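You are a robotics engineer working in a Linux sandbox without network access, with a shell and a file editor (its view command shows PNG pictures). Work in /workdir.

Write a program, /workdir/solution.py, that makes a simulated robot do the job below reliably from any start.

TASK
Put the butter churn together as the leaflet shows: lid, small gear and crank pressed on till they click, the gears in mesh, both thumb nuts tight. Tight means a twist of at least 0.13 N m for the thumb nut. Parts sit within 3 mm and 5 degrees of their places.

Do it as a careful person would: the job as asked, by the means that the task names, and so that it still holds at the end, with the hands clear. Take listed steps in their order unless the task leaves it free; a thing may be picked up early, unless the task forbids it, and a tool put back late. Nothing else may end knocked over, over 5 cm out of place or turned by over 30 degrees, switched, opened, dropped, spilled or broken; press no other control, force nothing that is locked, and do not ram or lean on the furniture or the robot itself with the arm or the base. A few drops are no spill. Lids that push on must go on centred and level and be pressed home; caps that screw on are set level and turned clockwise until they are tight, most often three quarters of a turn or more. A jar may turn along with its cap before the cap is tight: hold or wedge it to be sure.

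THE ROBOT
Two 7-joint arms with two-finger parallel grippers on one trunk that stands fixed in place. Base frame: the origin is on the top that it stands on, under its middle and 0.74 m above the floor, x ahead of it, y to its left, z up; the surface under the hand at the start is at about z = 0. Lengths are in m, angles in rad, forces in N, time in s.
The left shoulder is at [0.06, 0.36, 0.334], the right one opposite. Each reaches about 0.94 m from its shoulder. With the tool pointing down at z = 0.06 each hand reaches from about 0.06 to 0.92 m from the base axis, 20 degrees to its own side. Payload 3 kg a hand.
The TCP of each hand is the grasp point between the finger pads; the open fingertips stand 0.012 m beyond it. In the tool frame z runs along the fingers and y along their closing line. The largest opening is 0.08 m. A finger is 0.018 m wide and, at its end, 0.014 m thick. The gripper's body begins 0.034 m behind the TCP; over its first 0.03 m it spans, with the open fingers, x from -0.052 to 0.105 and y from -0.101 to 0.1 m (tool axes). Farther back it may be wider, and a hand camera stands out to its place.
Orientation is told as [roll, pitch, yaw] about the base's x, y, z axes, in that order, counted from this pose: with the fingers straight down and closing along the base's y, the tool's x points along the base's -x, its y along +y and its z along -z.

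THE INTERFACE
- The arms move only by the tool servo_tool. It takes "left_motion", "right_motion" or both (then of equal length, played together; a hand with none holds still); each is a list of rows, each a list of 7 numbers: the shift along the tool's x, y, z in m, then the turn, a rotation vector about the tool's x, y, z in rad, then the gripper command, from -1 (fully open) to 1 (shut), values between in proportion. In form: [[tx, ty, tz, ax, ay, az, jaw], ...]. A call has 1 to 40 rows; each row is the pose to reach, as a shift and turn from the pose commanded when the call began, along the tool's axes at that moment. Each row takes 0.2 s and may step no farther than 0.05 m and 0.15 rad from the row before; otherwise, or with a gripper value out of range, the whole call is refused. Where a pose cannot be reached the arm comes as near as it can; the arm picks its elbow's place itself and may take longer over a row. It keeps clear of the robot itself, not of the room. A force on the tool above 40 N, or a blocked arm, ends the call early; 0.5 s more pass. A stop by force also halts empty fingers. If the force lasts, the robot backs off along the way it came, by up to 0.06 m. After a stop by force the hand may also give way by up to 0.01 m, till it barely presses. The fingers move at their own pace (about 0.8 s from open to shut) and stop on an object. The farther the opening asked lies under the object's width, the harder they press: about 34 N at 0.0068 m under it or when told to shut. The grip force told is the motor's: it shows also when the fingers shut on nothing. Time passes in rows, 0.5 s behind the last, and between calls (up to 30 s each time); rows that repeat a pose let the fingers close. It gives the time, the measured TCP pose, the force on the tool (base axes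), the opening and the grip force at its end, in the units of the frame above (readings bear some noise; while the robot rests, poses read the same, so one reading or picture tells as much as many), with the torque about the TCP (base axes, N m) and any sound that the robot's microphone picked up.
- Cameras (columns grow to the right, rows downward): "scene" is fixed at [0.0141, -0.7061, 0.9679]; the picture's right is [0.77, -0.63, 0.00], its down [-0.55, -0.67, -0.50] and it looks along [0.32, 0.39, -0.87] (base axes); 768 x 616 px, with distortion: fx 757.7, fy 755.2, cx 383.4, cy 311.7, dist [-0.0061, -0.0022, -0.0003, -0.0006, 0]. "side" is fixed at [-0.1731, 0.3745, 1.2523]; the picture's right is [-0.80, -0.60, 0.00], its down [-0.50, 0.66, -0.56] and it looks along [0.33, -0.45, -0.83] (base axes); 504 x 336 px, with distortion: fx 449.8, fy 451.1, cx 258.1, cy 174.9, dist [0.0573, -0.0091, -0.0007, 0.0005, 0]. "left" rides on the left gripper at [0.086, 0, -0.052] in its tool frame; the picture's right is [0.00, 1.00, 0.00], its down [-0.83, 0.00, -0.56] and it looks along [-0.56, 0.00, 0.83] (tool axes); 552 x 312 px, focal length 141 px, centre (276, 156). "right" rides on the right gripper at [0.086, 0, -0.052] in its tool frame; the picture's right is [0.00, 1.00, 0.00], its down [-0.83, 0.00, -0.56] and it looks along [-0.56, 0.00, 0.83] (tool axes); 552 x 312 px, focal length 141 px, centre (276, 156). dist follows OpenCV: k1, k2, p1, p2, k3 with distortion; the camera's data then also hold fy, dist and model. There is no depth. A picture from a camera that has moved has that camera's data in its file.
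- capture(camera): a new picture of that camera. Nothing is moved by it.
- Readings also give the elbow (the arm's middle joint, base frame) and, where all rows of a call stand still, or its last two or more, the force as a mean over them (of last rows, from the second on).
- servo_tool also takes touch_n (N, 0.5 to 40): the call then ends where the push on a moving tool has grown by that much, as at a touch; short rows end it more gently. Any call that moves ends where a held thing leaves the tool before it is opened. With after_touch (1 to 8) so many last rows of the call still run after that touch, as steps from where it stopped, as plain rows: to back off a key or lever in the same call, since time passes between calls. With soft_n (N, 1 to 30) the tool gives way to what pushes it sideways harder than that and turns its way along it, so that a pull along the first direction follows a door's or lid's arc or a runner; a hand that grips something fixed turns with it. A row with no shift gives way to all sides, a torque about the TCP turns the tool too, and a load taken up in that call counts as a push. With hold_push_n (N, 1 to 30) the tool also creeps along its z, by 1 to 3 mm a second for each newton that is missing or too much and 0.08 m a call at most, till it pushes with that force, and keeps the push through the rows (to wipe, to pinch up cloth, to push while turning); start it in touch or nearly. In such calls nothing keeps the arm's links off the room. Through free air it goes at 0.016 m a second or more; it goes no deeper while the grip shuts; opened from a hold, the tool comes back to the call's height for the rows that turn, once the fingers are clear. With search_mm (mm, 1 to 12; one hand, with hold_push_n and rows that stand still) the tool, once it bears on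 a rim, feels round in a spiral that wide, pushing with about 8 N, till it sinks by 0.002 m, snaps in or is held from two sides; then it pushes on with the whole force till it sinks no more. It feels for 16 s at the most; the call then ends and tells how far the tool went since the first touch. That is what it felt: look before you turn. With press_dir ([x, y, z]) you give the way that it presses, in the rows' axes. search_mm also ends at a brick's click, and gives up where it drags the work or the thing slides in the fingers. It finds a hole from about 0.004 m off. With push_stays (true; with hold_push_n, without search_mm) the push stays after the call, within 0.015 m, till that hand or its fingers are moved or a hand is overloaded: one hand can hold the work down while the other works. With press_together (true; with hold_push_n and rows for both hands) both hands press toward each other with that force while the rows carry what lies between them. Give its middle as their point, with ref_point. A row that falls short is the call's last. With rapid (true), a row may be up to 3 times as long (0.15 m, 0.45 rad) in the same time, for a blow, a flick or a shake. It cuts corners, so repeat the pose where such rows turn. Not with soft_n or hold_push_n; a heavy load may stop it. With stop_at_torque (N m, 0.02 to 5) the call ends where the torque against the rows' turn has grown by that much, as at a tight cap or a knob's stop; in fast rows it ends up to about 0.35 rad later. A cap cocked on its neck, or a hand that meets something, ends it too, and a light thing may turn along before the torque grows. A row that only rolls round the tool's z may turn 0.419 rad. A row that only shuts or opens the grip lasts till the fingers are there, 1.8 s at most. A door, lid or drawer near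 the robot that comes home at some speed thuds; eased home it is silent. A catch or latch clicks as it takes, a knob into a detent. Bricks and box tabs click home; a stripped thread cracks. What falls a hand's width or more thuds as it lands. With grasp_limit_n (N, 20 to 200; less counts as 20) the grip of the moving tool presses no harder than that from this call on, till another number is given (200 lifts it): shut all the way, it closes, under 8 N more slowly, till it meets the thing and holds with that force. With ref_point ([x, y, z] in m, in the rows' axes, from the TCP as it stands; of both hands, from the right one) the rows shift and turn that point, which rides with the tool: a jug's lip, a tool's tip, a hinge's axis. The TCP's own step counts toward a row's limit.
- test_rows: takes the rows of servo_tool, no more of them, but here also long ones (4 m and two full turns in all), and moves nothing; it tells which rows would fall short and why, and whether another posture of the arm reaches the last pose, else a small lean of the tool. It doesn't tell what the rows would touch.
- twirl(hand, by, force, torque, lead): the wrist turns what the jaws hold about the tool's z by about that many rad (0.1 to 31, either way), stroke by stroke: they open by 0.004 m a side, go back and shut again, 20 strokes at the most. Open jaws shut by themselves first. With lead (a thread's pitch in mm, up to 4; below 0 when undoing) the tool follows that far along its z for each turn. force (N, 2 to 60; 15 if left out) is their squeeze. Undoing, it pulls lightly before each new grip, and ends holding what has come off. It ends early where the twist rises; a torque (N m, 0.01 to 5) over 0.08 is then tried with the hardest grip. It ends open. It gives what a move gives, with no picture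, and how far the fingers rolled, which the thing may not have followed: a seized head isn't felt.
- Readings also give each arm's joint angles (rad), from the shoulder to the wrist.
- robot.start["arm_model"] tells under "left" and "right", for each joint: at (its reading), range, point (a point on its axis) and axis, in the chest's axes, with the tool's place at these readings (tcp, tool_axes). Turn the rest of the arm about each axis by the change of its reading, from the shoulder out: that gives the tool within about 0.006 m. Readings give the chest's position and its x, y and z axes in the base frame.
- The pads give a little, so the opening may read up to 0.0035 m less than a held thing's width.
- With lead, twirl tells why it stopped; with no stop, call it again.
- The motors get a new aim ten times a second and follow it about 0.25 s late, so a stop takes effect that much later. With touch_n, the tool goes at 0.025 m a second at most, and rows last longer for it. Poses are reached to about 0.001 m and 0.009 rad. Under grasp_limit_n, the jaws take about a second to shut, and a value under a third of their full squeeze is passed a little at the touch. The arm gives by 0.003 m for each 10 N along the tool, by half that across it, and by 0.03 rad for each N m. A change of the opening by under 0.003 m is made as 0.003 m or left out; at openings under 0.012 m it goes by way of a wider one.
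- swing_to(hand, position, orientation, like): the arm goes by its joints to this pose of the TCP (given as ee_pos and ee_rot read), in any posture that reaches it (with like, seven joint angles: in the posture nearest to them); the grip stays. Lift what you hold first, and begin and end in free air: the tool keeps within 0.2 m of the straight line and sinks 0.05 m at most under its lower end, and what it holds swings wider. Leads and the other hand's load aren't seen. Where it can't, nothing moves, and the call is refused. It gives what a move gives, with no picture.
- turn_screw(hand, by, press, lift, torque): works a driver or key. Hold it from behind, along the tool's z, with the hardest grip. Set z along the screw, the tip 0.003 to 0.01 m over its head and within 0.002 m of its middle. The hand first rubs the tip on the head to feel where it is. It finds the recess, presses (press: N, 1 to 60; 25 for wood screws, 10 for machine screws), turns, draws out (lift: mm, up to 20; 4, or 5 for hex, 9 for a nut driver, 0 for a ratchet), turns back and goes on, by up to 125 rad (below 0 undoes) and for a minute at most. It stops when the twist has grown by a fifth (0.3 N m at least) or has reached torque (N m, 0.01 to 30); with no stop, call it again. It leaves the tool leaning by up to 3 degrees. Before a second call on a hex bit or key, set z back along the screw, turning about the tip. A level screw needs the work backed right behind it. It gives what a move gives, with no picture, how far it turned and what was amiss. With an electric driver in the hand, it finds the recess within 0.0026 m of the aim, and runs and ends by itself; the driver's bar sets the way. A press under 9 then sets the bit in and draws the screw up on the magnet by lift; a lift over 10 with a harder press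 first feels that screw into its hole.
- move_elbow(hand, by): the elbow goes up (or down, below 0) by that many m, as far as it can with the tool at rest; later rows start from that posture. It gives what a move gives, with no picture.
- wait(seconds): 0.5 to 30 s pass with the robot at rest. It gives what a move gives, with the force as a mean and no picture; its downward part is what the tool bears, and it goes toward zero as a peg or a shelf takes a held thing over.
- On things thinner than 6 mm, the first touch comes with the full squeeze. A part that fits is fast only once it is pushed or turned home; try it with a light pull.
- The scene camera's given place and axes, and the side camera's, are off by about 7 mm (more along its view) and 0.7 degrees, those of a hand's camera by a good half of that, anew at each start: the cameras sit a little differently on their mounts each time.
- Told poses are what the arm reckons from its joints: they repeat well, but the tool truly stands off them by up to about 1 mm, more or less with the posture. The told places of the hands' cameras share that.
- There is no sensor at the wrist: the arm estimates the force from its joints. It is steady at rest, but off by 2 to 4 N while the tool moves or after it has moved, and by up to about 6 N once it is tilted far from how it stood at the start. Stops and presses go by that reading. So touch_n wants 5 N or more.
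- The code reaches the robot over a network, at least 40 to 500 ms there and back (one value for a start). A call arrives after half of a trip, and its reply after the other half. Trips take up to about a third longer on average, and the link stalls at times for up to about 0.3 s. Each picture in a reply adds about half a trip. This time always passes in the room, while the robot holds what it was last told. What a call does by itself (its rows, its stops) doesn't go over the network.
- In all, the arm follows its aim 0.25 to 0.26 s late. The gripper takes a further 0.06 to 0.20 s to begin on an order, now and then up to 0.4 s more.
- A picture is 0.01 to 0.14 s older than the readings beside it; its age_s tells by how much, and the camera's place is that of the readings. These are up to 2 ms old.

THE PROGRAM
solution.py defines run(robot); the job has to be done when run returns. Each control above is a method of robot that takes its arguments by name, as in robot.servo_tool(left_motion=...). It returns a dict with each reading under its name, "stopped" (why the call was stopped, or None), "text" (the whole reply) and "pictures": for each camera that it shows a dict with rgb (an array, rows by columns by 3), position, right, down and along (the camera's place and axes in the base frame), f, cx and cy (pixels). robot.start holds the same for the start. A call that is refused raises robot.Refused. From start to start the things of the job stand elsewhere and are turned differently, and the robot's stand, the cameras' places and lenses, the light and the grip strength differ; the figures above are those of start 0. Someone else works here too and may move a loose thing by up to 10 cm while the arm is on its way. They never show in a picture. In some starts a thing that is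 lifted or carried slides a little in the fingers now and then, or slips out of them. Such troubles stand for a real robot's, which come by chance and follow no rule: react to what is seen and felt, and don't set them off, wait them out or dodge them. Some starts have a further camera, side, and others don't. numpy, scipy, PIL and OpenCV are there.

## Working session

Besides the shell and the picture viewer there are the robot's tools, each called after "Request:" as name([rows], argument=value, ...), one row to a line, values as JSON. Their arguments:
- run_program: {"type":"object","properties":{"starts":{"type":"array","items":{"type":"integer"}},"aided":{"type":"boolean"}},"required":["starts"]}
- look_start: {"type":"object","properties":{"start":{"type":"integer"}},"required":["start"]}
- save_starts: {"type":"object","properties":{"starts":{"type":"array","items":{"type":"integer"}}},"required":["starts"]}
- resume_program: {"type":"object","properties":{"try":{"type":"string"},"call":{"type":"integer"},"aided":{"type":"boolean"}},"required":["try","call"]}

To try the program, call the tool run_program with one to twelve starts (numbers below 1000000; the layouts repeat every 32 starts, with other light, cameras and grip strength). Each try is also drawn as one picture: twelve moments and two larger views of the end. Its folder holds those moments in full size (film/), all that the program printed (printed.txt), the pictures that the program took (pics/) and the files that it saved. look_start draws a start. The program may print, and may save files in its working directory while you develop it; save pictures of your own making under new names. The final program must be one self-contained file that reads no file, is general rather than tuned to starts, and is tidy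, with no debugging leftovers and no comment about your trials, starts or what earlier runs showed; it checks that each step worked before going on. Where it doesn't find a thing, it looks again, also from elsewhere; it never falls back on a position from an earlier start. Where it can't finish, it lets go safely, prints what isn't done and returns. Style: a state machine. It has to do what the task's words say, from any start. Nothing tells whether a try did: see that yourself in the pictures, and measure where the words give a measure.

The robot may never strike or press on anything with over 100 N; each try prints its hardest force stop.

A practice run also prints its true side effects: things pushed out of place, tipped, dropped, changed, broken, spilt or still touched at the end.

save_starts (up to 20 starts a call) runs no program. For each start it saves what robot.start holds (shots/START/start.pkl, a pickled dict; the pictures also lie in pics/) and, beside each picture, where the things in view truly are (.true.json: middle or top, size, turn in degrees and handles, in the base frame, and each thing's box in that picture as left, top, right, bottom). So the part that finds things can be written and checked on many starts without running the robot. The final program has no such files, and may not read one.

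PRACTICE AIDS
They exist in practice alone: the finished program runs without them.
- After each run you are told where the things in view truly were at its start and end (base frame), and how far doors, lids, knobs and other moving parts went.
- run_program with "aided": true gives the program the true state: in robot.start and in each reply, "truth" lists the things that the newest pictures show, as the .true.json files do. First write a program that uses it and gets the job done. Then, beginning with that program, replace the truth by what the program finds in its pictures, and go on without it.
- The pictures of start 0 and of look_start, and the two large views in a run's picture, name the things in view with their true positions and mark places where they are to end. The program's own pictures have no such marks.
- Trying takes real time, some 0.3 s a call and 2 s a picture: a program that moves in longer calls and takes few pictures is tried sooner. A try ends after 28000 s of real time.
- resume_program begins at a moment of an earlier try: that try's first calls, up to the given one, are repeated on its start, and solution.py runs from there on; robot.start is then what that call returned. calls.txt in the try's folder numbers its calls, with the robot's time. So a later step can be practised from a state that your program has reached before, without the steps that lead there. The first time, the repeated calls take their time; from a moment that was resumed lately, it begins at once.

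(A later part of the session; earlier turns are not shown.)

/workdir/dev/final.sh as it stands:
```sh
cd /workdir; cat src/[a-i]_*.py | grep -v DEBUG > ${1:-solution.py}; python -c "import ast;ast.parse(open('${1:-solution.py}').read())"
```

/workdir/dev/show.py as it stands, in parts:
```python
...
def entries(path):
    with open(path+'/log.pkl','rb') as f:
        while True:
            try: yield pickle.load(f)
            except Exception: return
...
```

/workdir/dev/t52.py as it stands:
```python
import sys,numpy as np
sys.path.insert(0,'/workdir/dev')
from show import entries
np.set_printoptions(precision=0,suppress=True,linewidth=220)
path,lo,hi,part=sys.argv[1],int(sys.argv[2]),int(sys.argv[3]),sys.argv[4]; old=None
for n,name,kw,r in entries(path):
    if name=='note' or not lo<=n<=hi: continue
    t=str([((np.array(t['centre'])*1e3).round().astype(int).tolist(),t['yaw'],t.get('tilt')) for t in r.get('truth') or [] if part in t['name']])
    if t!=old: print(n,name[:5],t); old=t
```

```bash
cd /workdir; export OMP_NUM_THREADS=1; timeout 300 python dev/t34.py 040 10 | cut -c1-600
```

```text
start322 right free [0.  0.1 0.4]  34.1 tw0.02 nut-19 jar0 F15 g29 | 34.4 tw-0.01 nut-19 jar0 F17 g30 | 34.8 tw0.01 nut-19 jar0 F18 g29 | 35.1 tw-0.01 nut-19 jar0 F18 g29 | 35.4 tw0.0 nut-20 jar0 F18 g29 | 35.8 tw0.0 nut-18 jar-1 F19 g29 | 36.1 tw0.02 nut-19 jar1 F17 g29 | 36.4 tw0.12 nut-16 jar-2 F19 g29 | 36.8 tw0.27 nut-15 jar-3 F18 g29 | 36.9 tw0.28 nut-1 jar-4 F16 g28 
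start322 right free [0. 0. 0.]  31.5 tw0.0 nut82 jar-1 F8 g29 | 33.1 tw0.0 nut-96 jar0 F10 g29 | 33.4 tw0.02 nut-21 jar1 F18 g29 | 33.7 tw0.01 nut-22 jar-1 F18 g29 | 34.0 tw0.0 nut-25 jar0 F20 g29 | 34.4 tw-0.01 nut-18 jar-1 F18 g29 | 34.7 tw0.03 nut-18 jar0 F19 g29 | 35.0 tw0.19 nut-18 jar0 F17 g29 | 35.3 tw0.29 nut-12 jar0 F15 g29 | 35.4 tw0.2 nut-1 jar0 F17 g29 
start324 right free [0.  0.  0.1]  35.2 tw0.07 nut-21 jar-1 F23 g41 | 35.5 tw-0.02 nut-27 jar0 F20 g41 | 35.9 tw-0.01 nut-15 jar0 F19 g41 | 36.2 tw0.0 nut-18 jar0 F24 g41 | 36.6 tw0.0 nut-19 jar0 F22 g42 | 36.9 tw0.09 nut-19 jar0 F22 g42 | 37.2 tw0.29 nut-16 jar0 F22 g41 | 37.4 tw0.21 nut0 jar-1 F19 g41 | 37.5 tw0.06 nut0 jar0 F20 g41 | 37.9 tw0.4 nut-6 jar0 F19 g41 
start324 right free [0.  0.  0.1]  35.6 tw-0.01 nut-20 jar0 F21 g41 | 36.0 tw-0.04 nut-19 jar0 F24 g42 | 36.3 tw0.02 nut-20 jar0 F22 g41 | 36.7 tw0.01 nut-19 jar-1 F20 g41 | 37.0 tw0.02 nut-20 jar0 F22 g41 | 37.4 tw0.05 nut-19 jar-1 F22 g41 | 37.7 tw0.01 nut-20 jar0 F21 g41 | 38.1 tw0.07 nut-19 jar-1 F20 g41 | 38.4 tw0.27 nut-14 jar-4 F20 g41 | 38.6 tw0.31 nut-2 jar-4 F19 g41 
start327 left free [0.  0.1 0.2]  35.1 tw0.02 nut-20 jar1 F18 g39 | 35.4 tw0.0 nut-19 jar0 F17 g39 | 35.8 tw0.07 nut-19 jar0 F17 g39 | 36.1 tw-0.01 nut-19 jar0 F17 g39 | 36.4 tw0.15 nut-10 jar-6 F13 g39 | 36.7 tw0.24 nut-10 jar-5 F15 g38 | 36.9 tw0.16 nut-1 jar-8 F14 g39 | 37.2 tw0.11 nut0 jar-5 F13 g39 | 37.5 tw0.21 nut0 jar-10 F14 g39 | 37.7 tw0.18 nut-1 jar-5 F14 g40 
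start327 left free [0. 0. 0.]  33.6 tw0.02 nut-20 jar0 F15 g40 | 33.9 tw-0.04 nut-24 jar0 F16 g39 | 34.2 tw-0.01 nut-22 jar-1 F17 g39 | 34.6 tw0.0 nut-19 jar0 F16 g39 | 34.9 tw0.04 nut-19 jar0 F19 g40 | 35.2 tw0.03 nut-17 jar-1 F18 g39 | 35.5 tw0.17 nut-16 jar-1 F15 g40 | 35.8 tw0.31 nut-11 jar-3 F14 g39 | 36.0 tw0.13 nut0 jar-1 F16 g39 | 36.3 tw0.18 nut0 jar0 F13 g39 
start329 right free [-0.   0.1  0.1]  35.6 tw0.0 nut-20 jar0 F17 g36 | 35.9 tw-0.05 nut-20 jar0 F18 g36 | 36.3 tw-0.1 nut-20 jar0 F17 g36 | 36.6 tw-0.13 nut-18 jar-1 F18 g36 | 37.0 tw0.03 nut-20 jar0 F16 g36 | 37.3 tw0.11 nut-17 jar0 F16 g36 | 37.6 tw0.08 nut-17 jar-1 F16 g36 | 38.0 tw0.23 nut-12 jar-2 F13 g36 | 38.1 tw0.23 nut0 jar-3 F15 g36 | 38.2 tw0.19 nut-1 jar-2 F17 g36 
start329 right free [0.  0.  0.1]  34.5 tw-0.01 nut-20 jar0 F17 g36 | 34.8 tw-0.02 nut-20 jar1 F16 g36 | 35.2 tw0.06 nut-20 jar0 F16 g36 | 35.5 tw0.04 nut-19 jar0 F16 g36 | 35.9 tw0.09 nut-19 jar0 F18 g36 | 36.2 tw0.0 nut-21 jar1 F18 g36 | 36.6 tw0.02 nut-21 jar1 F17 g37 | 36.9 tw0.0 nut-19 jar0 F18 g36 | 37.2 tw0.28 nut-15 jar-1 F14 g36 | 37.3 tw0.26 nut-4 jar1 F18 g36 
start330 left free [0.  0.1 0.2]  35.4 tw-0.01 nut-19 jar0 F16 g39 | 35.7 tw0.09 nut-17 jar0 F16 g39 | 36.0 tw0.16 nut-9 jar-8 F14 g39 | 36.4 tw0.25 nut-6 jar-9 F13 g39 | 36.5 tw0.1 nut0 jar-8 F17 g39 | 36.8 tw0.21 nut-1 jar-16 F14 g39 | 36.9 tw0.09 nut-1 jar-7 F14 g39 | 37.2 tw0.18 nut0 jar-18 F14 g39 | 37.5 tw0.16 nut0 jar-18 F14 g39 | 37.9 tw0.19 nut-2 jar-7 F12 g39 
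start330 right free [0.  0.  0.1]  33.8 tw0.02 nut-18 jar-1 F16 g39 | 34.1 tw0.03 nut-19 jar0 F16 g39 | 34.5 tw0.05 nut-15 jar1 F19 g39 | 34.8 tw-0.01 nut-19 jar0 F18 g39 | 35.1 tw-0.11 nut-20 jar1 F19 g39 | 35.5 tw-0.01 nut-19 jar1 F18 g39 | 35.8 tw0.01 nut-20 jar0 F18 g40 | 36.1 tw0.08 nut-18 jar0 F16 g39 | 36.4 tw0.23 nut-15 jar-2 F16 g39 | 36.6 tw0.35 nut-3 jar0 F16 g40 
start332 right free [-0.   0.   0.1]  36.2 tw-0.07 nut-18 jar-1 F19 g41 | 36.6 tw-0.04 nut-20 jar0 F19 g40 | 36.9 tw-0.03 nut-20 jar0 F20 g40 | 37.3 tw0.06 nut-20 jar0 F17 g41 | 37.6 tw0.07 nut-20 jar1 F20 g40 | 37.9 tw-0.01 nut-19 jar0 F20 g40 | 38.3 tw0.12 nut-8 jar-11 F20 g40 | 38.6 tw0.19 nut-6 jar-12 F18 g40 | 38.9 tw0.3 nut-8 jar-4 F16 g40 | 39.1 tw0.2 nut0 jar-8 F20 g40 
start332 left free [0.  0.  0.1]  34.5 tw0.04 nut-22 jar0 F19 g40 | 34.8 tw0.11 nut-21 jar1 F21 g40 | 35.1 tw-0.01 nut-19 jar0 F20 g40 | 35.5 tw0.04 nut-20 jar1 F20 g40 | 35.8 tw0.0 nut-19 jar0 F20 g40 | 36.1 tw-0.01 nut-20 jar0 F19 g40 | 36.5 tw0.02 nut-19 jar0 F20 g40 | 36.8 tw0.09 nut-18 jar0 F20 g40 | 37.1 tw0.32 nut-15 jar-1 F20 g40 | 37.3 tw0.28 nut-1 jar1 F16 g40 
```

```bash
cd /workdir; export OMP_NUM_THREADS=1; python dev/show.py runs/040_start327 "state,take,locate" 150 260 | cut -c1-330 | tail -14; python dev/show.py runs/040_start332 "state,pinch,slid,locate,take,blocked" 660 800 | cut -c1-260
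```

```text
 take 15.2 [ 0.5  0.  34.1]; <AIM c153 t318> locate churn [(1.47, 1.35)] [ 261.6 -304.9    0. ] 0; locate churn [(1.32, 1.2)] [ 261.6 -305.     0. ] 0; <SEAT c161 t329> <CHECK c162 t336>
 <PLAN5 c166 t339> <PICK c166 t339> locate sleeve [(0.85, 1.21), (0.15, 0.84)] [153.2  17.3   0. ] 0; locate sleeve [(1.93, 1.52), (1.03, 0.99)] [152.6  16.9   0. ] 0; take 14.8 [-0.3 -0.1 33.8]; <AIM c178 t364> locate churn [(1.54, 1.42)] [ 262.3 -304.7    0. ] 0; locate churn [(1.4, 1.28), (1.26, 1.27)] [ 262.2 -304.7    0. ] 
 <PLAN6 c190 t384> <PICK c190 t384> locate bridge [(1.83, 1.71)] [ 447.2 -373.1    0. ] 0; locate bridge [(2.04, 1.92)] [ 446.9 -373.2    0. ] 0; take 31.2 [26.3  0.  13.8]; <STAGE c202 t412>
 <PLAN6 c210 t433> <PICK c210 t433> locate bridge [(1.62, 1.5)] [243.9 -19.8   0. ] 0; locate bridge [(1.56, 1.44), (1.44, 1.44)] [245.  -19.9   0. ] 0; take 21.6 [  0.1 -20.5  14.3];
 <RECOVER c220 t456>
 <SURVEY c223 t461>
 <CHECK c698 t1319>
 <PLAN9 c701 t1322> <DRAG c701 t1322> pinch 39.9 0.2; slid 39.9 0.7; locate crank [(1.32, 1.52), (0.7, 1.26)] [ 280.6 -194.4    9.8] 81;
 <PLAN9 c713 t1359> <PICK c713 t1359> locate crank [(1.19, 1.36), (0.3, 0.63)] [ 281.6 -195.5    9.8] 81; locate crank [(1.3, 1.35), (1.18, 1.36)] [ 280.6 -195.     9.8] 81; locate crank [(1.43, 1.46), (1.31, 1.46)] [ 280.7 -195.1    9.8] 81; take 19.9 [-20.5 
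 <PLAN9 c735 t1408> <PICK c735 t1408> locate crank [(1.03, 1.54)] [ 143.6 -163.7    0. ] 0; locate crank [(1.32, 1.56)] [ 143.7 -163.     0. ] 0; take 20.6 [ 0.2 -0.  15.5]; <AIM c746 t1426> locate churn [(1.44, 1.32), (1.35, 1.32)] [335.6  53.2   0. ] 0; loca
 <PLAN10 c762 t1450> <FINISH c762 t1450>
```

```bash
cd /workdir; cat > dev/t55.py <<'EOF'
import sys,glob,numpy as np
sys.path.insert(0,'/workdir/dev')
from show import entries
for path in sorted(sum([glob.glob('runs/'+p+'*') for p in sys.argv[1].split(',')],[])):
    rows=[]; last={}; pend=None; out=[]
    for n,name,kw,r in entries(path):
        if name=='note':
            if r[1]=='state' and rows:
                R=np.array([x for x in rows if x[0]>9]); L=np.array([x for x in rows if x[0]<9])
                out.append(f"{s[0]} long dz{L[:,1].mean():.1f} F{L[:,2].mean():.0f} | short dz{R[:,1].mean():.1f} F{R[:,2].mean():.1f} last3 dz{R[-3:,1].mean():.1f} F{R[-3:,2].mean():.1f} zend{R[-3:,4].mean():.1f} g{R[:,3].mean():.0f}"); rows=[]
            continue
        if name=='capture' or not isinstance(r,dict): continue
        s='left' if 'left_motion' in kw or kw.get('hand')=='left' else 'right'
        z=r[s+'_ee_pos'][2]*1e3; F=r[s+'_wrist_force'][2]
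        if pend: rows.append((pend[0],pend[1],pend[2]-F,pend[3],pend[4])); pend=None
        m=kw.get(s+'_motion')
        if m and m[-1][6]==1 and m[-1][5]>0.1 and abs(m[-1][0])+abs(m[-1][1])==0 and m[-1][2]>0.003: pend=(m[-1][2]*1e3,last[s]-z,F,r[s+'_grip_force'],z)
        last[s]=z
    print(path[-8:],' || '.join(out))
EOF
export OMP_NUM_THREADS=1; timeout 400 python dev/t55.py 040,037,035
```

```text
start227 l long dz0.7 F5 | short dz2.1 F16.4 last3 dz2.8 F14.6 zend184.6 g39 || l long dz0.5 F5 | short dz2.4 F17.0 last3 dz3.1 F14.1 zend184.4 g39
start229 l long dz0.8 F6 | short dz2.7 F16.4 last3 dz3.3 F14.3 zend184.3 g32 || r long dz0.7 F3 | short dz1.9 F16.3 last3 dz3.2 F13.0 zend184.2 g32
start232 r long dz0.8 F7 | short dz1.8 F19.4 last3 dz3.1 F17.5 zend184.5 g37 || r long dz0.7 F8 | short dz1.5 F19.5 last3 dz2.1 F17.4 zend185.3 g37
start243 l long dz0.7 F4 | short dz1.6 F18.7 last3 dz2.6 F15.2 zend185.0 g34 || l long dz0.4 F3 | short dz1.2 F18.2 last3 dz2.3 F14.9 zend185.1 g34
start246 r long dz0.9 F7 | short dz1.0 F20.8 last3 dz1.6 F19.1 zend186.2 g38 || r long dz0.8 F8 | short dz1.2 F21.2 last3 dz1.9 F19.6 zend185.9 g38
start249 l long dz0.6 F5 | short dz1.9 F16.0 last3 dz3.4 F13.5 zend184.1 g36 || l long dz0.7 F8 | short dz2.8 F17.1 last3 dz3.2 F16.5 zend184.2 g36
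start230 l long dz0.6 F4 | short dz2.1 F18.0 last3 dz3.0 F14.0 zend184.5 g40 || l long dz0.9 F6 | short dz2.7 F17.4 last3 dz3.2 F16.6 zend184.3 g40
start236 
start237 l long dz0.8 F8 | short dz1.8 F18.2 last3 dz3.2 F16.3 zend184.6 g33 || l long dz0.5 F5 | short dz1.2 F16.0 last3 dz2.4 F13.1 zend184.9 g33
start250 l long dz0.3 F7 | short dz0.2 F19.4 last3 dz0.4 F18.4 zend186.9 g38 || l long dz0.5 F8 | short dz0.8 F21.1 last3 dz1.3 F20.5 zend186.0 g38
start252 l long dz1.1 F8 | short dz1.7 F19.1 last3 dz3.0 F16.0 zend184.6 g39 || l long dz0.7 F8 | short dz1.8 F19.4 last3 dz1.7 F20.0 zend186.0 g39
start253 l long dz0.9 F4 | short dz1.0 F14.9 last3 dz1.7 F12.9 zend185.7 g36 || l long dz0.6 F5 | short dz1.4 F16.0 last3 dz2.4 F14.7 zend185.2 g36
start322 r long dz0.9 F6 | short dz2.5 F17.2 last3 dz2.8 F16.3 zend184.6 g29 || r long dz1.2 F9 | short dz2.8 F17.0 last3 dz3.0 F15.6 zend184.7 g29
start324 r long dz1.0 F7 | short dz1.7 F20.2 last3 dz2.8 F18.1 zend184.9 g41 || r long dz0.8 F5 | short dz0.4 F20.5 last3 dz0.5 F19.3 zend187.2 g41
start327 l long dz1.0 F6 | short dz0.9 F14.3 last3 dz2.1 F12.2 zend185.5 g39 || l long dz1.1 F5 | short dz1.2 F14.6 last3 dz2.3 F12.3 zend185.4 g39
start329 r long dz0.8 F4 | short dz2.5 F17.0 last3 dz3.1 F15.1 zend184.7 g36 || r long dz1.0 F6 | short dz2.6 F16.9 last3 dz3.1 F16.4 zend184.7 g36
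start330 l long dz0.7 F5 | short dz1.4 F15.2 last3 dz2.6 F12.3 zend184.9 g39 || r long dz0.6 F6 | short dz3.1 F16.5 last3 dz3.1 F15.3 zend184.2 g39
start332 r long dz0.8 F6 | short dz0.4 F17.9 last3 dz0.8 F16.9 zend186.4 g40 || l long dz0.7 F4 | short dz1.4 F19.9 last3 dz1.8 F18.6 zend185.3 g40
```

```bash
cd /workdir; export OMP_NUM_THREADS=1; python dev/t52.py runs/040_start327 209 224 bridge | cut -c1-200
```

```text
209 servo [([255, -2, 5], -30.0, 0)]
218 servo [([314, -1, 5], -33.0, 0)]
220 servo [([309, -10, 5], -30.0, 0)]
```

```bash
cd /workdir; bash dev/final.sh; awk 'length>120{print FILENAME": "FNR}' solution.py; python dev/unused.py; rm -rf dev/src_041; cp -r src dev/src_041; cp solution.py dev/final_041.py
```

```text
arg outline eye; def plan; def drag; def stage; def turn_over; def press; def make_room; def tighten; def regrip; def recover; def finish; 
undefined set()
```

Request:
run_program(starts=[306,307,308,309,310,311])

```text
start 306: the program ran to its end; ended at 2092 s after 977 calls; force stops 0; side effects: none; picture: runs/041_start306/film.png
truly, at the start (base frame, m): butter churn jar middle [0.234, -0.173, 0.063], turned 33.0 degrees; maple paddle middle [0.368, -0.057, 0.074], turned -48.0 degrees; large gear middle [0.179, 0.04, 0.029], turned -30.0 degrees; gear bridge middle [0.417, -0.358, 0.005], turned -69.0 degrees; black sleeve middle [0.442, -0.225, 0.016], turned 120.0 degrees; black sleeve middle [0.03, 0.079, 0.016], turned -64.0 degrees; butter churn lid middle [0.646, -0.314, 0.034], turned 170.0 degrees; small gear middle [0.139, -0.082, 0.008], turned -5.0 degrees; thumb nut middle [0.569, -0.537, 0.007], turned -12.0 degrees; thumb nut middle [0.423, -0.477, 0.007], turned 128.0 degrees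; butter churn crank middle [0.573, -0.458, 0.012], turned 144.0 degrees; butter churn leaflet middle [0.586, 0.021, 0.133], turned -45.0 degrees
truly, at the end (base frame, m): butter churn jar middle [0.252, -0.174, 0.063], turned 25.0 degrees; maple paddle middle [0.253, -0.174, 0.082], turned -68.0 degrees; large gear middle [0.224, -0.196, 0.171], turned -74.0 degrees; gear bridge middle [0.237, -0.187, 0.166], turned 128.0 degrees; black sleeve middle [0.227, -0.141, 0.146], turned 165.0 degrees; black sleeve middle [0.279, -0.207, 0.146], turned -68.0 degrees; butter churn lid middle [0.252, -0.174, 0.151], turned 128.0 degrees; small gear middle [0.253, -0.174, 0.151], turned -23.0 degrees; thumb nut middle [0.226, -0.141, 0.178], turned 80.0 degrees; thumb nut middle [0.278, -0.207, 0.178], turned 68.0 degrees; butter churn crank middle [0.206, -0.174, 0.208], turned 129.0 degrees
pick: the lid is no longer held as it was taken
pick: the fingers did not close on the bridge
A thumb nut is tight: its last 3 strokes ended at 0.28 N m on average.
pick: the thumb nut is no longer held as it was taken
A thumb nut is tight: its last 6 strokes ended at 0.18 N m on average.
pick: the crank is no longer held as it was taken
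The butter churn is put together.

start 307: the program ran to its end; ended at 1547 s after 820 calls; force stops 0; side effects: none; picture: runs/041_start307/film.png
truly, at the start (base frame, m): butter churn jar middle [0.414, 0.015, 0.063], turned 6.0 degrees; maple paddle middle [0.265, 0.018, 0.074], turned -176.0 degrees; large gear middle [0.331, 0.407, 0.029], turned -98.0 degrees; gear bridge middle [0.223, -0.169, 0.005], turned -80.0 degrees; black sleeve middle [0.131, 0.18, 0.016], turned -42.0 degrees; black sleeve middle [0.46, 0.117, 0.016], turned -52.0 degrees; butter churn lid middle [0.385, -0.208, 0.034], turned -85.0 degrees; small gear middle [0.356, 0.198, 0.008], turned -58.0 degrees; thumb nut middle [0.332, -0.375, 0.007], turned 32.0 degrees; thumb nut middle [0.116, -0.217, 0.007], turned 53.0 degrees; butter churn crank middle [0.427, -0.362, 0.012], turned -42.0 degrees; butter churn leaflet middle [0.613, -0.022, 0.133], turned -88.0 degrees
truly, at the end (base frame, m): butter churn jar middle [0.463, 0.009, 0.063], turned -32.0 degrees; maple paddle middle [0.463, 0.009, 0.082], turned 129.0 degrees; large gear middle [0.488, -0.017, 0.171], turned -122.0 degrees; gear bridge middle [0.477, -0.006, 0.166], turned -136.0 degrees; black sleeve middle [0.493, 0.038, 0.146], turned -80.0 degrees; black sleeve middle [0.432, -0.021, 0.146], turned -168.0 degrees; butter churn lid middle [0.463, 0.009, 0.151], turned -135.0 degrees; small gear middle [0.463, 0.009, 0.151], turned -116.0 degrees; thumb nut middle [0.433, -0.021, 0.178], turned -14.0 degrees; thumb nut middle [0.493, 0.038, 0.178], turned -166.0 degrees; butter churn crank middle [0.467, -0.037, 0.208], turned -135.0 degrees
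stage: the large gear is no longer held as it was taken
A thumb nut is tight: its last 3 strokes ended at 0.24 N m on average.
A thumb nut is tight: its last 3 strokes ended at 0.22 N m on average.
The butter churn is put together.

start 308: the program ran to its end; ended at 1277 s after 659 calls; force stops 0; side effects: none; picture: runs/041_start308/film.png
truly, at the start (base frame, m): butter churn jar middle [0.307, -0.115, 0.063], turned 38.0 degrees; maple paddle middle [0.186, 0.08, 0.074], turned -57.0 degrees; large gear middle [0.171, -0.076, 0.029], turned -129.0 degrees; gear bridge middle [0.439, -0.292, 0.005], turned -13.0 degrees; black sleeve middle [0.203, -0.158, 0.016], turned 175.0 degrees; black sleeve middle [0.159, 0.215, 0.016], turned 106.0 degrees; butter churn lid middle [0.647, -0.253, 0.034], turned 61.0 degrees; small gear middle [0.309, -0.254, 0.008], turned 51.0 degrees; thumb nut middle [0.359, 0.0, 0.007], turned -116.0 degrees; thumb nut middle [0.485, -0.448, 0.007], turned -61.0 degrees; butter churn crank middle [0.354, -0.423, 0.012], turned 12.0 degrees; butter churn leaflet middle [0.5, 0.095, 0.133], turned -43.0 degrees
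truly, at the end (base frame, m): butter churn jar middle [0.316, -0.11, 0.063], turned 53.0 degrees; maple paddle middle [0.316, -0.111, 0.082], turned -95.0 degrees; large gear middle [0.28, -0.105, 0.171], turned -109.0 degrees; gear bridge middle [0.296, -0.108, 0.167], turned 82.0 degrees; black sleeve middle [0.311, -0.152, 0.146], turned 107.0 degrees; black sleeve middle [0.321, -0.069, 0.146], turned 61.0 degrees; butter churn lid middle [0.316, -0.11, 0.151], turned 83.0 degrees; small gear middle [0.316, -0.111, 0.151], turned 177.0 degrees; thumb nut middle [0.321, -0.069, 0.178], turned -8.0 degrees; thumb nut middle [0.31, -0.152, 0.178], turned -157.0 degrees; butter churn crank middle [0.269, -0.078, 0.208], turned 113.0 degrees
A thumb nut is tight: its last 3 strokes ended at 0.22 N m on average.
pick: the fingers did not close on the thumb nut
A thumb nut is tight: its last 3 strokes ended at 0.28 N m on average.
The butter churn is put together.

start 309: the program ran to its end; ended at 1310 s after 726 calls; force stops 0; side effects: none; picture: runs/041_start309/film.png
truly, at the start (base frame, m): butter churn jar middle [0.249, -0.204, 0.063], turned 41.0 degrees; maple paddle middle [0.208, 0.084, 0.074], turned 35.0 degrees; large gear middle [0.104, 0.164, 0.029], turned -51.0 degrees; gear bridge middle [0.4, -0.28, 0.005], turned -65.0 degrees; black sleeve middle [0.107, -0.163, 0.016], turned 66.0 degrees; black sleeve middle [0.088, -0.025, 0.016], turned 156.0 degrees; butter churn lid middle [0.341, -0.074, 0.034], turned 137.0 degrees; small gear middle [0.173, -0.02, 0.008], turned -148.0 degrees; thumb nut middle [0.295, -0.327, 0.007], turned -143.0 degrees; thumb nut middle [0.523, -0.32, 0.007], turned 37.0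 degrees; butter churn crank middle [0.381, -0.432, 0.012], turned -93.0 degrees; butter churn leaflet middle [0.549, 0.067, 0.133], turned -42.0 degrees
truly, at the end (base frame, m): butter churn jar middle [0.286, -0.201, 0.063], turned 13.0 degrees; maple paddle middle [0.286, -0.202, 0.082], turned -6.0 degrees; large gear middle [0.321, -0.196, 0.171], turned -103.0 degrees; gear bridge middle [0.305, -0.199, 0.166], turned -81.0 degrees; black sleeve middle [0.291, -0.243, 0.146], turned 53.0 degrees; black sleeve middle [0.278, -0.161, 0.146], turned 160.0 degrees; butter churn lid middle [0.285, -0.202, 0.151], turned -81.0 degrees; small gear middle [0.286, -0.202, 0.151], turned -140.0 degrees; thumb nut middle [0.278, -0.16, 0.178], turned -93.0 degrees; thumb nut middle [0.292, -0.243, 0.178], turned 22.0 degrees; butter churn crank middle [0.304, -0.22, 0.208], turned -126.0 degrees
A thumb nut is tight: its last 6 strokes ended at 0.19 N m on average.
A thumb nut is tight: its last 3 strokes ended at 0.22 N m on average.
The butter churn is put together.

start 310: the program ran to its end; ended at 1019 s after 575 calls; force stops 0; side effects: none; picture: runs/041_start310/film.png
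truly, at the start (base frame, m): butter churn jar middle [0.402, -0.141, 0.063], turned 96.0 degrees; maple paddle middle [0.269, -0.322, 0.074], turned -69.0 degrees; large gear middle [0.144, -0.211, 0.029], turned -58.0 degrees; gear bridge middle [0.433, -0.353, 0.005], turned -44.0 degrees; black sleeve middle [0.186, -0.01, 0.016], turned -76.0 degrees; black sleeve middle [0.095, 0.122, 0.016], turned -41.0 degrees; butter churn lid middle [0.625, -0.321, 0.034], turned 141.0 degrees; small gear middle [0.235, 0.085, 0.008], turned -141.0 degrees; thumb nut middle [0.702, -0.419, 0.007], turned 8.0 degrees; thumb nut middle [0.556, -0.422, 0.007], turned 166.0 degrees; butter churn crank middle [0.486, -0.513, 0.012], turned 65.0 degrees; butter churn leaflet middle [0.629, -0.03, 0.133], turned -39.0 degrees
truly, at the end (base frame, m): butter churn jar middle [0.387, -0.138, 0.063], turned 84.0 degrees; maple paddle middle [0.386, -0.137, 0.082], turned -110.0 degrees; large gear middle [0.353, -0.151, 0.171], turned -37.0 degrees; gear bridge middle [0.368, -0.145, 0.167], turned 111.0 degrees; black sleeve middle [0.372, -0.098, 0.146], turned -97.0 degrees; black sleeve middle [0.402, -0.178, 0.146], turned -170.0 degrees; butter churn lid middle [0.387, -0.138, 0.151], turned 111.0 degrees; small gear middle [0.386, -0.137, 0.151], turned 155.0 degrees; thumb nut middle [0.402, -0.177, 0.178], turned -157.0 degrees; thumb nut middle [0.372, -0.099, 0.178], turned -170.0 degrees; butter churn crank middle [0.324, -0.146, 0.208], turned 171.0 degrees
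A thumb nut is tight: its last 3 strokes ended at 0.28 N m on average.
A thumb nut is tight: its last 2 strokes ended at 0.27 N m on average.
The butter churn is put together.

start 311: the program ran to its end; ended at 2052 s after 980 calls; force stops 0; side effects: none; picture: runs/041_start311/film.png
truly, at the start (base frame, m): butter churn jar middle [0.391, -0.113, 0.063], turned -67.0 degrees; maple paddle middle [0.443, 0.047, 0.074], turned 161.0 degrees; large gear middle [0.444, 0.193, 0.029], turned -38.0 degrees; gear bridge middle [0.255, -0.184, 0.005], turned -88.0 degrees; black sleeve middle [0.258, -0.039, 0.016], turned 86.0 degrees; black sleeve middle [0.393, 0.272, 0.016], turned 163.0 degrees; butter churn lid middle [0.364, -0.556, 0.034], turned 100.0 degrees; small gear middle [0.295, 0.032, 0.008], turned 28.0 degrees; thumb nut middle [0.531, -0.16, 0.007], turned 5.0 degrees; thumb nut middle [0.19, -0.277, 0.007], turned -103.0 degrees; butter churn crank middle [0.418, -0.312, 0.012], turned -4.0 degrees; butter churn leaflet middle [0.686, -0.102, 0.133], turned -87.0 degrees
truly, at the end (base frame, m): butter churn jar middle [0.418, -0.127, 0.063], turned -112.0 degrees; maple paddle middle [0.417, -0.127, 0.082], turned 100.0 degrees; large gear middle [0.433, -0.16, 0.171], turned -140.0 degrees; gear bridge middle [0.426, -0.146, 0.167], turned -154.0 degrees; black sleeve middle [0.38, -0.145, 0.146], turned 6.0 degrees; black sleeve middle [0.455, -0.109, 0.146], turned 153.0 degrees; butter churn lid middle [0.418, -0.127, 0.151], turned -154.0 degrees; small gear middle [0.417, -0.127, 0.151], turned -46.0 degrees; thumb nut middle [0.38, -0.146, 0.178], turned 166.0 degrees; thumb nut middle [0.455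, -0.109, 0.178], turned -127.0 degrees; butter churn crank middle [0.457, -0.176, 0.209], turned -34.0 degrees
pick: the thumb nut is no longer held as it was taken
pick: the thumb nut is no longer held as it was taken
A thumb nut is tight: its last 2 strokes ended at 0.29 N m on average.
stage: the thumb nut is no longer held as it was taken
A thumb nut is tight: its last 6 strokes ended at 0.17 N m on average.
pick: the crank is no longer held as it was taken
The butter churn is put together.
```

```bash
cd /workdir; cat > dev/ends.py <<'EOF'
import sys,glob,cv2,numpy as np
tiles=[]
for d in sorted(glob.glob(f'runs/{sys.argv[1]}_*')):
    hand=sorted(glob.glob(d+'/pics/*.png'),key=lambda p:int(p.split('/')[-1].split('_')[0]))[-1]
    a=cv2.resize(cv2.imread(hand)[30:250,166:386],(310,310),interpolation=cv2.INTER_CUBIC)
    b=cv2.resize(cv2.imread(sorted(glob.glob(d+'/film/*.png'))[-1]),(386,310),interpolation=cv2.INTER_AREA)
    t=np.hstack([a,b]); cv2.putText(t,d[-3:],(5,22),0,0.8,(0,255,255),2); tiles.append(t)
tiles+=[tiles[0]*0]*(len(tiles)%2)
cv2.imwrite('dev/m.png',np.vstack([np.hstack(tiles[k:k+2]) for k in range(0,len(tiles),2)]))
EOF
python dev/ends.py 041
```

```text
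(no output)
```

View /workdir/dev/m.png

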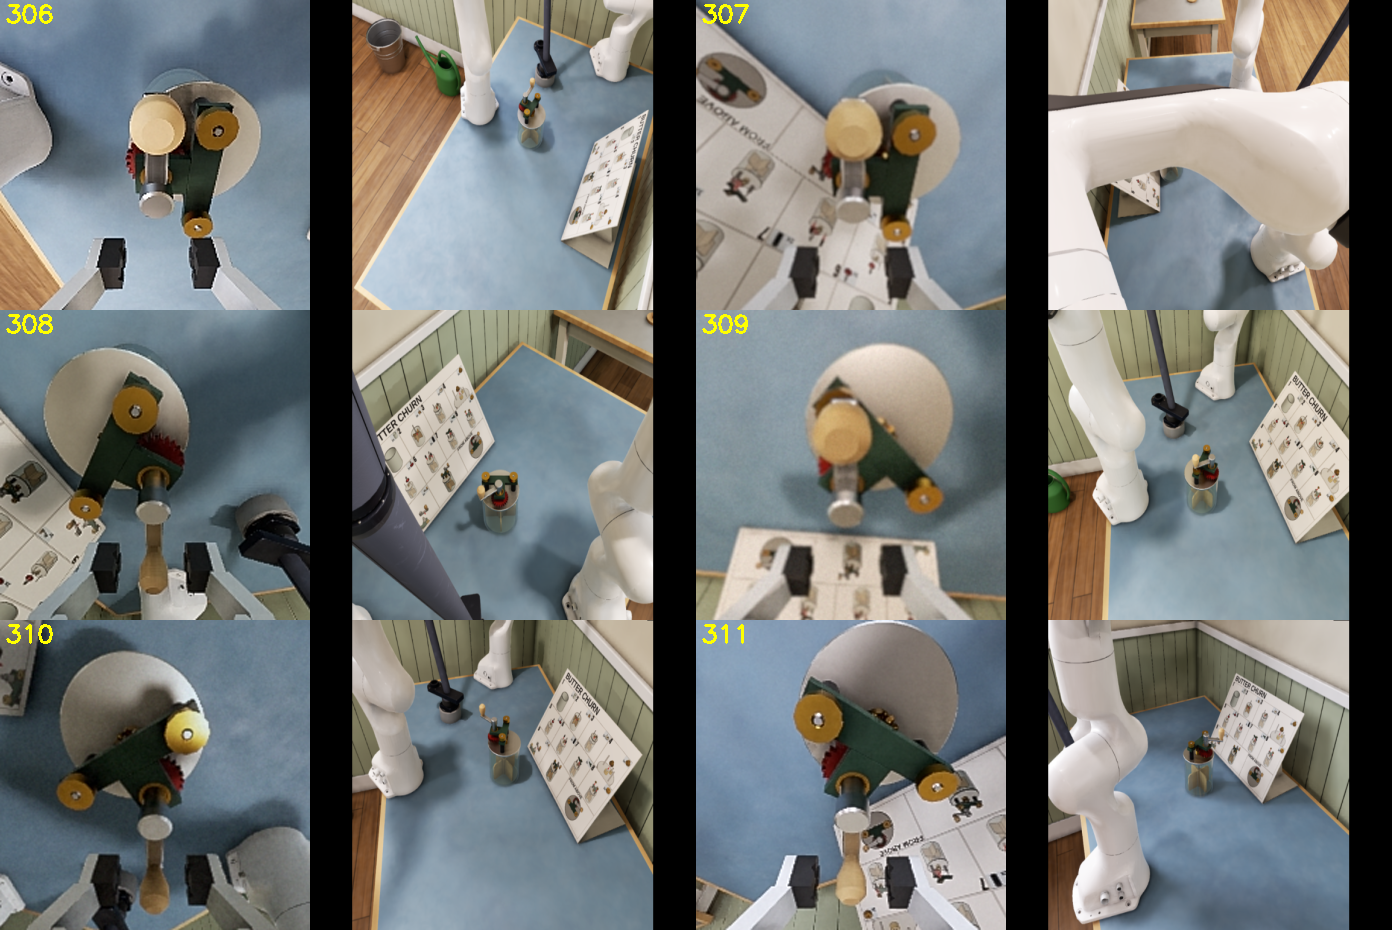

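Request:
run_program(starts=[312,313,314,315,316,317])

```text
start 312: the program ran to its end; ended at 1364 s after 618 calls; force stops 0; side effects: none; picture: runs/042_start312/film.png
truly, at the start (base frame, m): butter churn jar middle [0.327, -0.141, 0.063], turned -127.0 degrees; maple paddle middle [0.53, 0.187, 0.074], turned 144.0 degrees; large gear middle [0.221, 0.078, 0.029], turned -129.0 degrees; gear bridge middle [0.334, -0.344, 0.005], turned -97.0 degrees; black sleeve middle [0.507, -0.014, 0.016], turned 94.0 degrees; black sleeve middle [0.504, 0.05, 0.016], turned -49.0 degrees; butter churn lid middle [0.47, -0.369, 0.034], turned 157.0 degrees; small gear middle [0.449, -0.095, 0.008], turned 59.0 degrees; thumb nut middle [0.429, -0.538, 0.007], turned -118.0 degrees; thumb nut middle [0.239, -0.275, 0.007], turned 136.0 degrees; butter churn crank middle [0.272, -0.505, 0.012], turned -88.0 degrees; butter churn leaflet middle [0.679, -0.181, 0.133], turned -90.0 degrees
truly, at the end (base frame, m): butter churn jar middle [0.339, -0.105, 0.063], turned 167.0 degrees; maple paddle middle [0.339, -0.105, 0.082], turned 39.0 degrees; large gear middle [0.37, -0.123, 0.171], turned 124.0 degrees; gear bridge middle [0.357, -0.115, 0.166], turned -118.0 degrees; black sleeve middle [0.319, -0.143, 0.146], turned 13.0 degrees; black sleeve middle [0.358, -0.068, 0.146], turned -147.0 degrees; butter churn lid middle [0.339, -0.105, 0.151], turned -118.0 degrees; small gear middle [0.339, -0.105, 0.151], turned -75.0 degrees; thumb nut middle [0.359, -0.068, 0.178], turned 86.0 degrees; thumb nut middle [0.319, -0.142, 0.178], turned 173.0 degrees; butter churn crank middle [0.363, -0.151, 0.208], turned -104.0 degrees
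A thumb nut is tight: its last 4 strokes ended at 0.21 N m on average.
A thumb nut is tight: its last 3 strokes ended at 0.27 N m on average.
The butter churn is put together.

start 313: the program ran to its end; ended at 1733 s after 1085 calls; force stops 0; side effects: none; picture: runs/042_start313/film.png
truly, at the start (base frame, m): butter churn jar middle [0.16, -0.172, 0.063], turned -30.0 degrees; maple paddle middle [0.41, -0.061, 0.074], turned 144.0 degrees; large gear middle [0.271, 0.049, 0.029], turned 115.0 degrees; gear bridge middle [0.316, -0.32, 0.005], turned -108.0 degrees; black sleeve middle [0.51, -0.205, 0.016], turned 62.0 degrees; black sleeve middle [0.534, 0.067, 0.016], turned -179.0 degrees; butter churn lid middle [0.471, -0.447, 0.034], turned -29.0 degrees; small gear middle [0.405, -0.227, 0.008], turned -135.0 degrees; thumb nut middle [0.252, -0.491, 0.007], turned 62.0 degrees; thumb nut middle [0.207, -0.482, 0.007], turned -87.0 degrees; butter churn crank middle [0.598, -0.6, 0.012], turned 7.0 degrees; butter churn leaflet middle [0.683, -0.229, 0.133], turned -90.0 degrees
truly, at the end (base frame, m): butter churn jar middle [0.129, -0.204, 0.063], turned -76.0 degrees; maple paddle middle [0.129, -0.204, 0.082], turned 24.0 degrees; large gear middle [0.165, -0.201, 0.171], turned 17.0 degrees; gear bridge middle [0.149, -0.202, 0.167], turned -85.0 degrees; black sleeve middle [0.125, -0.162, 0.146], turned 29.0 degrees; black sleeve middle [0.132, -0.245, 0.146], turned 122.0 degrees; butter churn lid middle [0.129, -0.204, 0.151], turned -85.0 degrees; small gear middle [0.129, -0.204, 0.151], turned 143.0 degrees; thumb nut middle [0.133, -0.246, 0.178], turned -30.0 degrees; thumb nut middle [0.125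, -0.162, 0.178], turned -84.0 degrees; butter churn crank middle [0.168, -0.23, 0.208], turned -85.0 degrees
tighten: the left arm fell short
tighten: stopped in row 7 (left hand): the arm was blocked (hand on the other arm); the commanded pose is now the measured one
tighten: stopped in row 7 (left hand): the arm was blocked (hand on the other arm); the commanded pose is now the measured one
tighten: stopped in row 1 (left hand): the arm was blocked (arm near the other arm); the commanded pose is now the measured one
A thumb nut is tight: its last 3 strokes ended at 0.22 N m on average.
pick: the thumb nut is no longer held as it was taken
A thumb nut is tight: its last 3 strokes ended at 0.26 N m on average.
The butter churn is put together.

start 314: the program ran to its end; ended at 2189 s after 1093 calls; force stops 0; side effects: none; picture: runs/042_start314/film.png
truly, at the start (base frame, m): butter churn jar middle [0.161, -0.215, 0.063], turned 157.0 degrees; maple paddle middle [0.442, -0.173, 0.074], turned 56.0 degrees; large gear middle [0.096, 0.036, 0.029], turned 20.0 degrees; gear bridge middle [0.448, -0.34, 0.005], turned -52.0 degrees; black sleeve middle [0.064, -0.109, 0.016], turned 43.0 degrees; black sleeve middle [0.235, 0.102, 0.016], turned 151.0 degrees; butter churn lid middle [0.641, -0.516, 0.034], turned 130.0 degrees; small gear middle [0.282, 0.001, 0.008], turned 1.0 degrees; thumb nut middle [0.294, -0.319, 0.007], turned 179.0 degrees; thumb nut middle [0.537, -0.293, 0.007], turned -83.0 degrees; butter churn crank middle [0.747, -0.357, 0.012], turned -164.0 degrees; butter churn leaflet middle [0.651, -0.037, 0.133], turned -44.0 degrees
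truly, at the end (base frame, m): butter churn jar middle [0.146, -0.212, 0.063], turned 149.0 degrees; maple paddle middle [0.145, -0.212, 0.082], turned -28.0 degrees; large gear middle [0.17, -0.185, 0.171], turned 5.0 degrees; gear bridge middle [0.159, -0.197, 0.167], turned -42.0 degrees; black sleeve middle [0.114, -0.184, 0.146], turned -79.0 degrees; black sleeve middle [0.177, -0.241, 0.146], turned 19.0 degrees; butter churn lid middle [0.146, -0.212, 0.151], turned -42.0 degrees; small gear middle [0.145, -0.212, 0.151], turned -64.0 degrees; thumb nut middle [0.115, -0.184, 0.178], turned 97.0 degrees; thumb nut middle [0.177, -0.241, 0.178], turned 171.0 degrees; butter churn crank middle [0.153, -0.161, 0.208], turned 124.0 degrees
pick: the large gear is no longer held as it was taken
A thumb nut is tight: its last 4 strokes ended at 0.20 N m on average.
A thumb nut is tight: its last 4 strokes ended at 0.22 N m on average.
pick: the crank is no longer held as it was taken
pick: the crank is no longer held as it was taken
pick: the crank is no longer held as it was taken
The butter churn is put together.

start 315: the program ran to its end; ended at 1742 s after 740 calls; force stops 0; side effects: none; picture: runs/042_start315/film.png
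truly, at the start (base frame, m): butter churn jar middle [0.302, -0.257, 0.063], turned 118.0 degrees; maple paddle middle [0.471, 0.079, 0.074], turned 34.0 degrees; large gear middle [0.398, -0.101, 0.029], turned -27.0 degrees; gear bridge middle [0.319, -0.436, 0.005], turned -70.0 degrees; black sleeve middle [0.339, 0.008, 0.016], turned -127.0 degrees; black sleeve middle [0.327, -0.124, 0.016], turned 74.0 degrees; butter churn lid middle [0.476, -0.513, 0.034], turned -17.0 degrees; small gear middle [0.391, -0.029, 0.008], turned 20.0 degrees; thumb nut middle [0.433, -0.254, 0.007], turned 105.0 degrees; thumb nut middle [0.23, -0.545, 0.007], turned -6.0 degrees; butter churn crank middle [0.31, -0.554, 0.012], turned 12.0 degrees; butter churn leaflet middle [0.682, -0.296, 0.133], turned -89.0 degrees
truly, at the end (base frame, m): butter churn jar middle [0.311, -0.248, 0.063], turned 103.0 degrees; maple paddle middle [0.311, -0.248, 0.082], turned -46.0 degrees; large gear middle [0.346, -0.237, 0.171], turned -63.0 degrees; gear bridge middle [0.331, -0.242, 0.166], turned -72.0 degrees; black sleeve middle [0.323, -0.287, 0.146], turned -138.0 degrees; black sleeve middle [0.298, -0.208, 0.146], turned 13.0 degrees; butter churn lid middle [0.311, -0.247, 0.151], turned -72.0 degrees; small gear middle [0.311, -0.248, 0.151], turned 19.0 degrees; thumb nut middle [0.324, -0.287, 0.178], turned 83.0 degrees; thumb nut middle [0.299, -0.207, 0.178], turned 67.0 degrees; butter churn crank middle [0.322, -0.251, 0.209], turned -149.0 degrees
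pick: the thumb nut is no longer held as it was taken
A thumb nut is tight: its last 4 strokes ended at 0.21 N m on average.
A thumb nut is tight: its last 2 strokes ended at 0.30 N m on average.
pick: the crank is no longer held as it was taken
The butter churn is put together.

start 316: the program ran to its end; ended at 1203 s after 696 calls; force stops 0; side effects: none; picture: runs/042_start316/film.png
truly, at the start (base frame, m): butter churn jar middle [0.237, -0.006, 0.063], turned -173.0 degrees; maple paddle middle [0.312, 0.494, 0.074], turned 115.0 degrees; large gear middle [0.495, 0.283, 0.029], turned 149.0 degrees; gear bridge middle [0.21, -0.154, 0.005], turned -66.0 degrees; black sleeve middle [0.488, 0.05, 0.016], turned -162.0 degrees; black sleeve middle [0.103, 0.024, 0.016], turned -124.0 degrees; butter churn lid middle [0.406, -0.167, 0.034], turned -61.0 degrees; small gear middle [0.379, 0.205, 0.008], turned 114.0 degrees; thumb nut middle [0.298, -0.294, 0.007], turned 51.0 degrees; thumb nut middle [0.23, -0.285, 0.007], turned 145.0 degrees; butter churn crank middle [0.376, 0.013, 0.012], turned 56.0 degrees; butter churn leaflet middle [0.643, -0.007, 0.133], turned -89.0 degrees
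truly, at the end (base frame, m): butter churn jar middle [0.302, -0.028, 0.063], turned 147.0 degrees; maple paddle middle [0.302, -0.029, 0.082], turned -11.0 degrees; large gear middle [0.328, -0.053, 0.171], turned 21.0 degrees; gear bridge middle [0.317, -0.043, 0.166], turned -131.0 degrees; black sleeve middle [0.275, -0.06, 0.146], turned 91.0 degrees; black sleeve middle [0.33, 0.003, 0.146], turned 168.0 degrees; butter churn lid middle [0.302, -0.029, 0.151], turned -131.0 degrees; small gear middle [0.302, -0.029, 0.151], turned 57.0 degrees; thumb nut middle [0.274, -0.06, 0.178], turned 152.0 degrees; thumb nut middle [0.33, 0.003, 0.178], turned 125.0 degrees; butter churn crank middle [0.309, -0.075, 0.208], turned -131.0 degrees
A thumb nut is tight: its last 3 strokes ended at 0.23 N m on average.
A thumb nut is tight: its last 4 strokes ended at 0.22 N m on average.
The butter churn is put together.

start 317: the program ran to its end; ended at 1033 s after 629 calls; force stops 0; side effects: none; picture: runs/042_start317/film.png
truly, at the start (base frame, m): butter churn jar middle [0.244, -0.298, 0.063], turned 122.0 degrees; maple paddle middle [0.4, -0.138, 0.074], turned -46.0 degrees; large gear middle [0.213, -0.146, 0.029], turned 43.0 degrees; gear bridge middle [0.43, -0.33, 0.005], turned -55.0 degrees; black sleeve middle [0.117, -0.088, 0.016], turned -4.0 degrees; black sleeve middle [0.068, 0.112, 0.016], turned -101.0 degrees; butter churn lid middle [0.54, -0.218, 0.034], turned -86.0 degrees; small gear middle [0.292, -0.049, 0.008], turned -95.0 degrees; thumb nut middle [0.363, -0.259, 0.007], turned -90.0 degrees; thumb nut middle [0.643, -0.309, 0.007], turned 5.0 degrees; butter churn crank middle [0.782, -0.42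, 0.012], turned -141.0 degrees; butter churn leaflet middle [0.608, 0.012, 0.133], turned -44.0 degrees
truly, at the end (base frame, m): butter churn jar middle [0.233, -0.304, 0.063], turned 110.0 degrees; maple paddle middle [0.233, -0.304, 0.082], turned -61.0 degrees; large gear middle [0.269, -0.3, 0.171], turned -111.0 degrees; gear bridge middle [0.253, -0.302, 0.165], turned -84.0 degrees; black sleeve middle [0.237, -0.346, 0.146], turned 77.0 degrees; black sleeve middle [0.228, -0.263, 0.146], turned 175.0 degrees; butter churn lid middle [0.233, -0.304, 0.151], turned -84.0 degrees; small gear middle [0.233, -0.304, 0.151], turned -164.0 degrees; thumb nut middle [0.363, -0.259, 0.007], turned -90.0 degrees; thumb nut middle [0.238, -0.346, 0.18], turned -20.0 degrees; butter churn crank middle [0.782, -0.42, 0.012], turned -141.0 degrees
tighten: the left arm fell short
recover: the left arm does not get up
recover: the left arm does not get up
recover: the left arm does not get up
recover: the left arm does not get up
recover: the left arm does not get up
recover: the left arm does not get up
recover: the left arm does not get up
recover: the left arm does not get up
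recover: the left arm does not get up
recover: the left arm does not get up
recover: the left arm does not get up
recover: the left arm does not get up
recover: the left arm does not get up
recover: the left arm does not get up
recover: the left arm does not get up
recover: the left arm does not get up
recover: the left arm does not get up
recover: the left arm does not get up
recover: the left arm does not get up
recover: the left arm does not get up
recover: the left arm does not get up
recover: the left arm does not get up
recover: the left arm does not get up
Not done: thumb nut, thumb nut, crank
```

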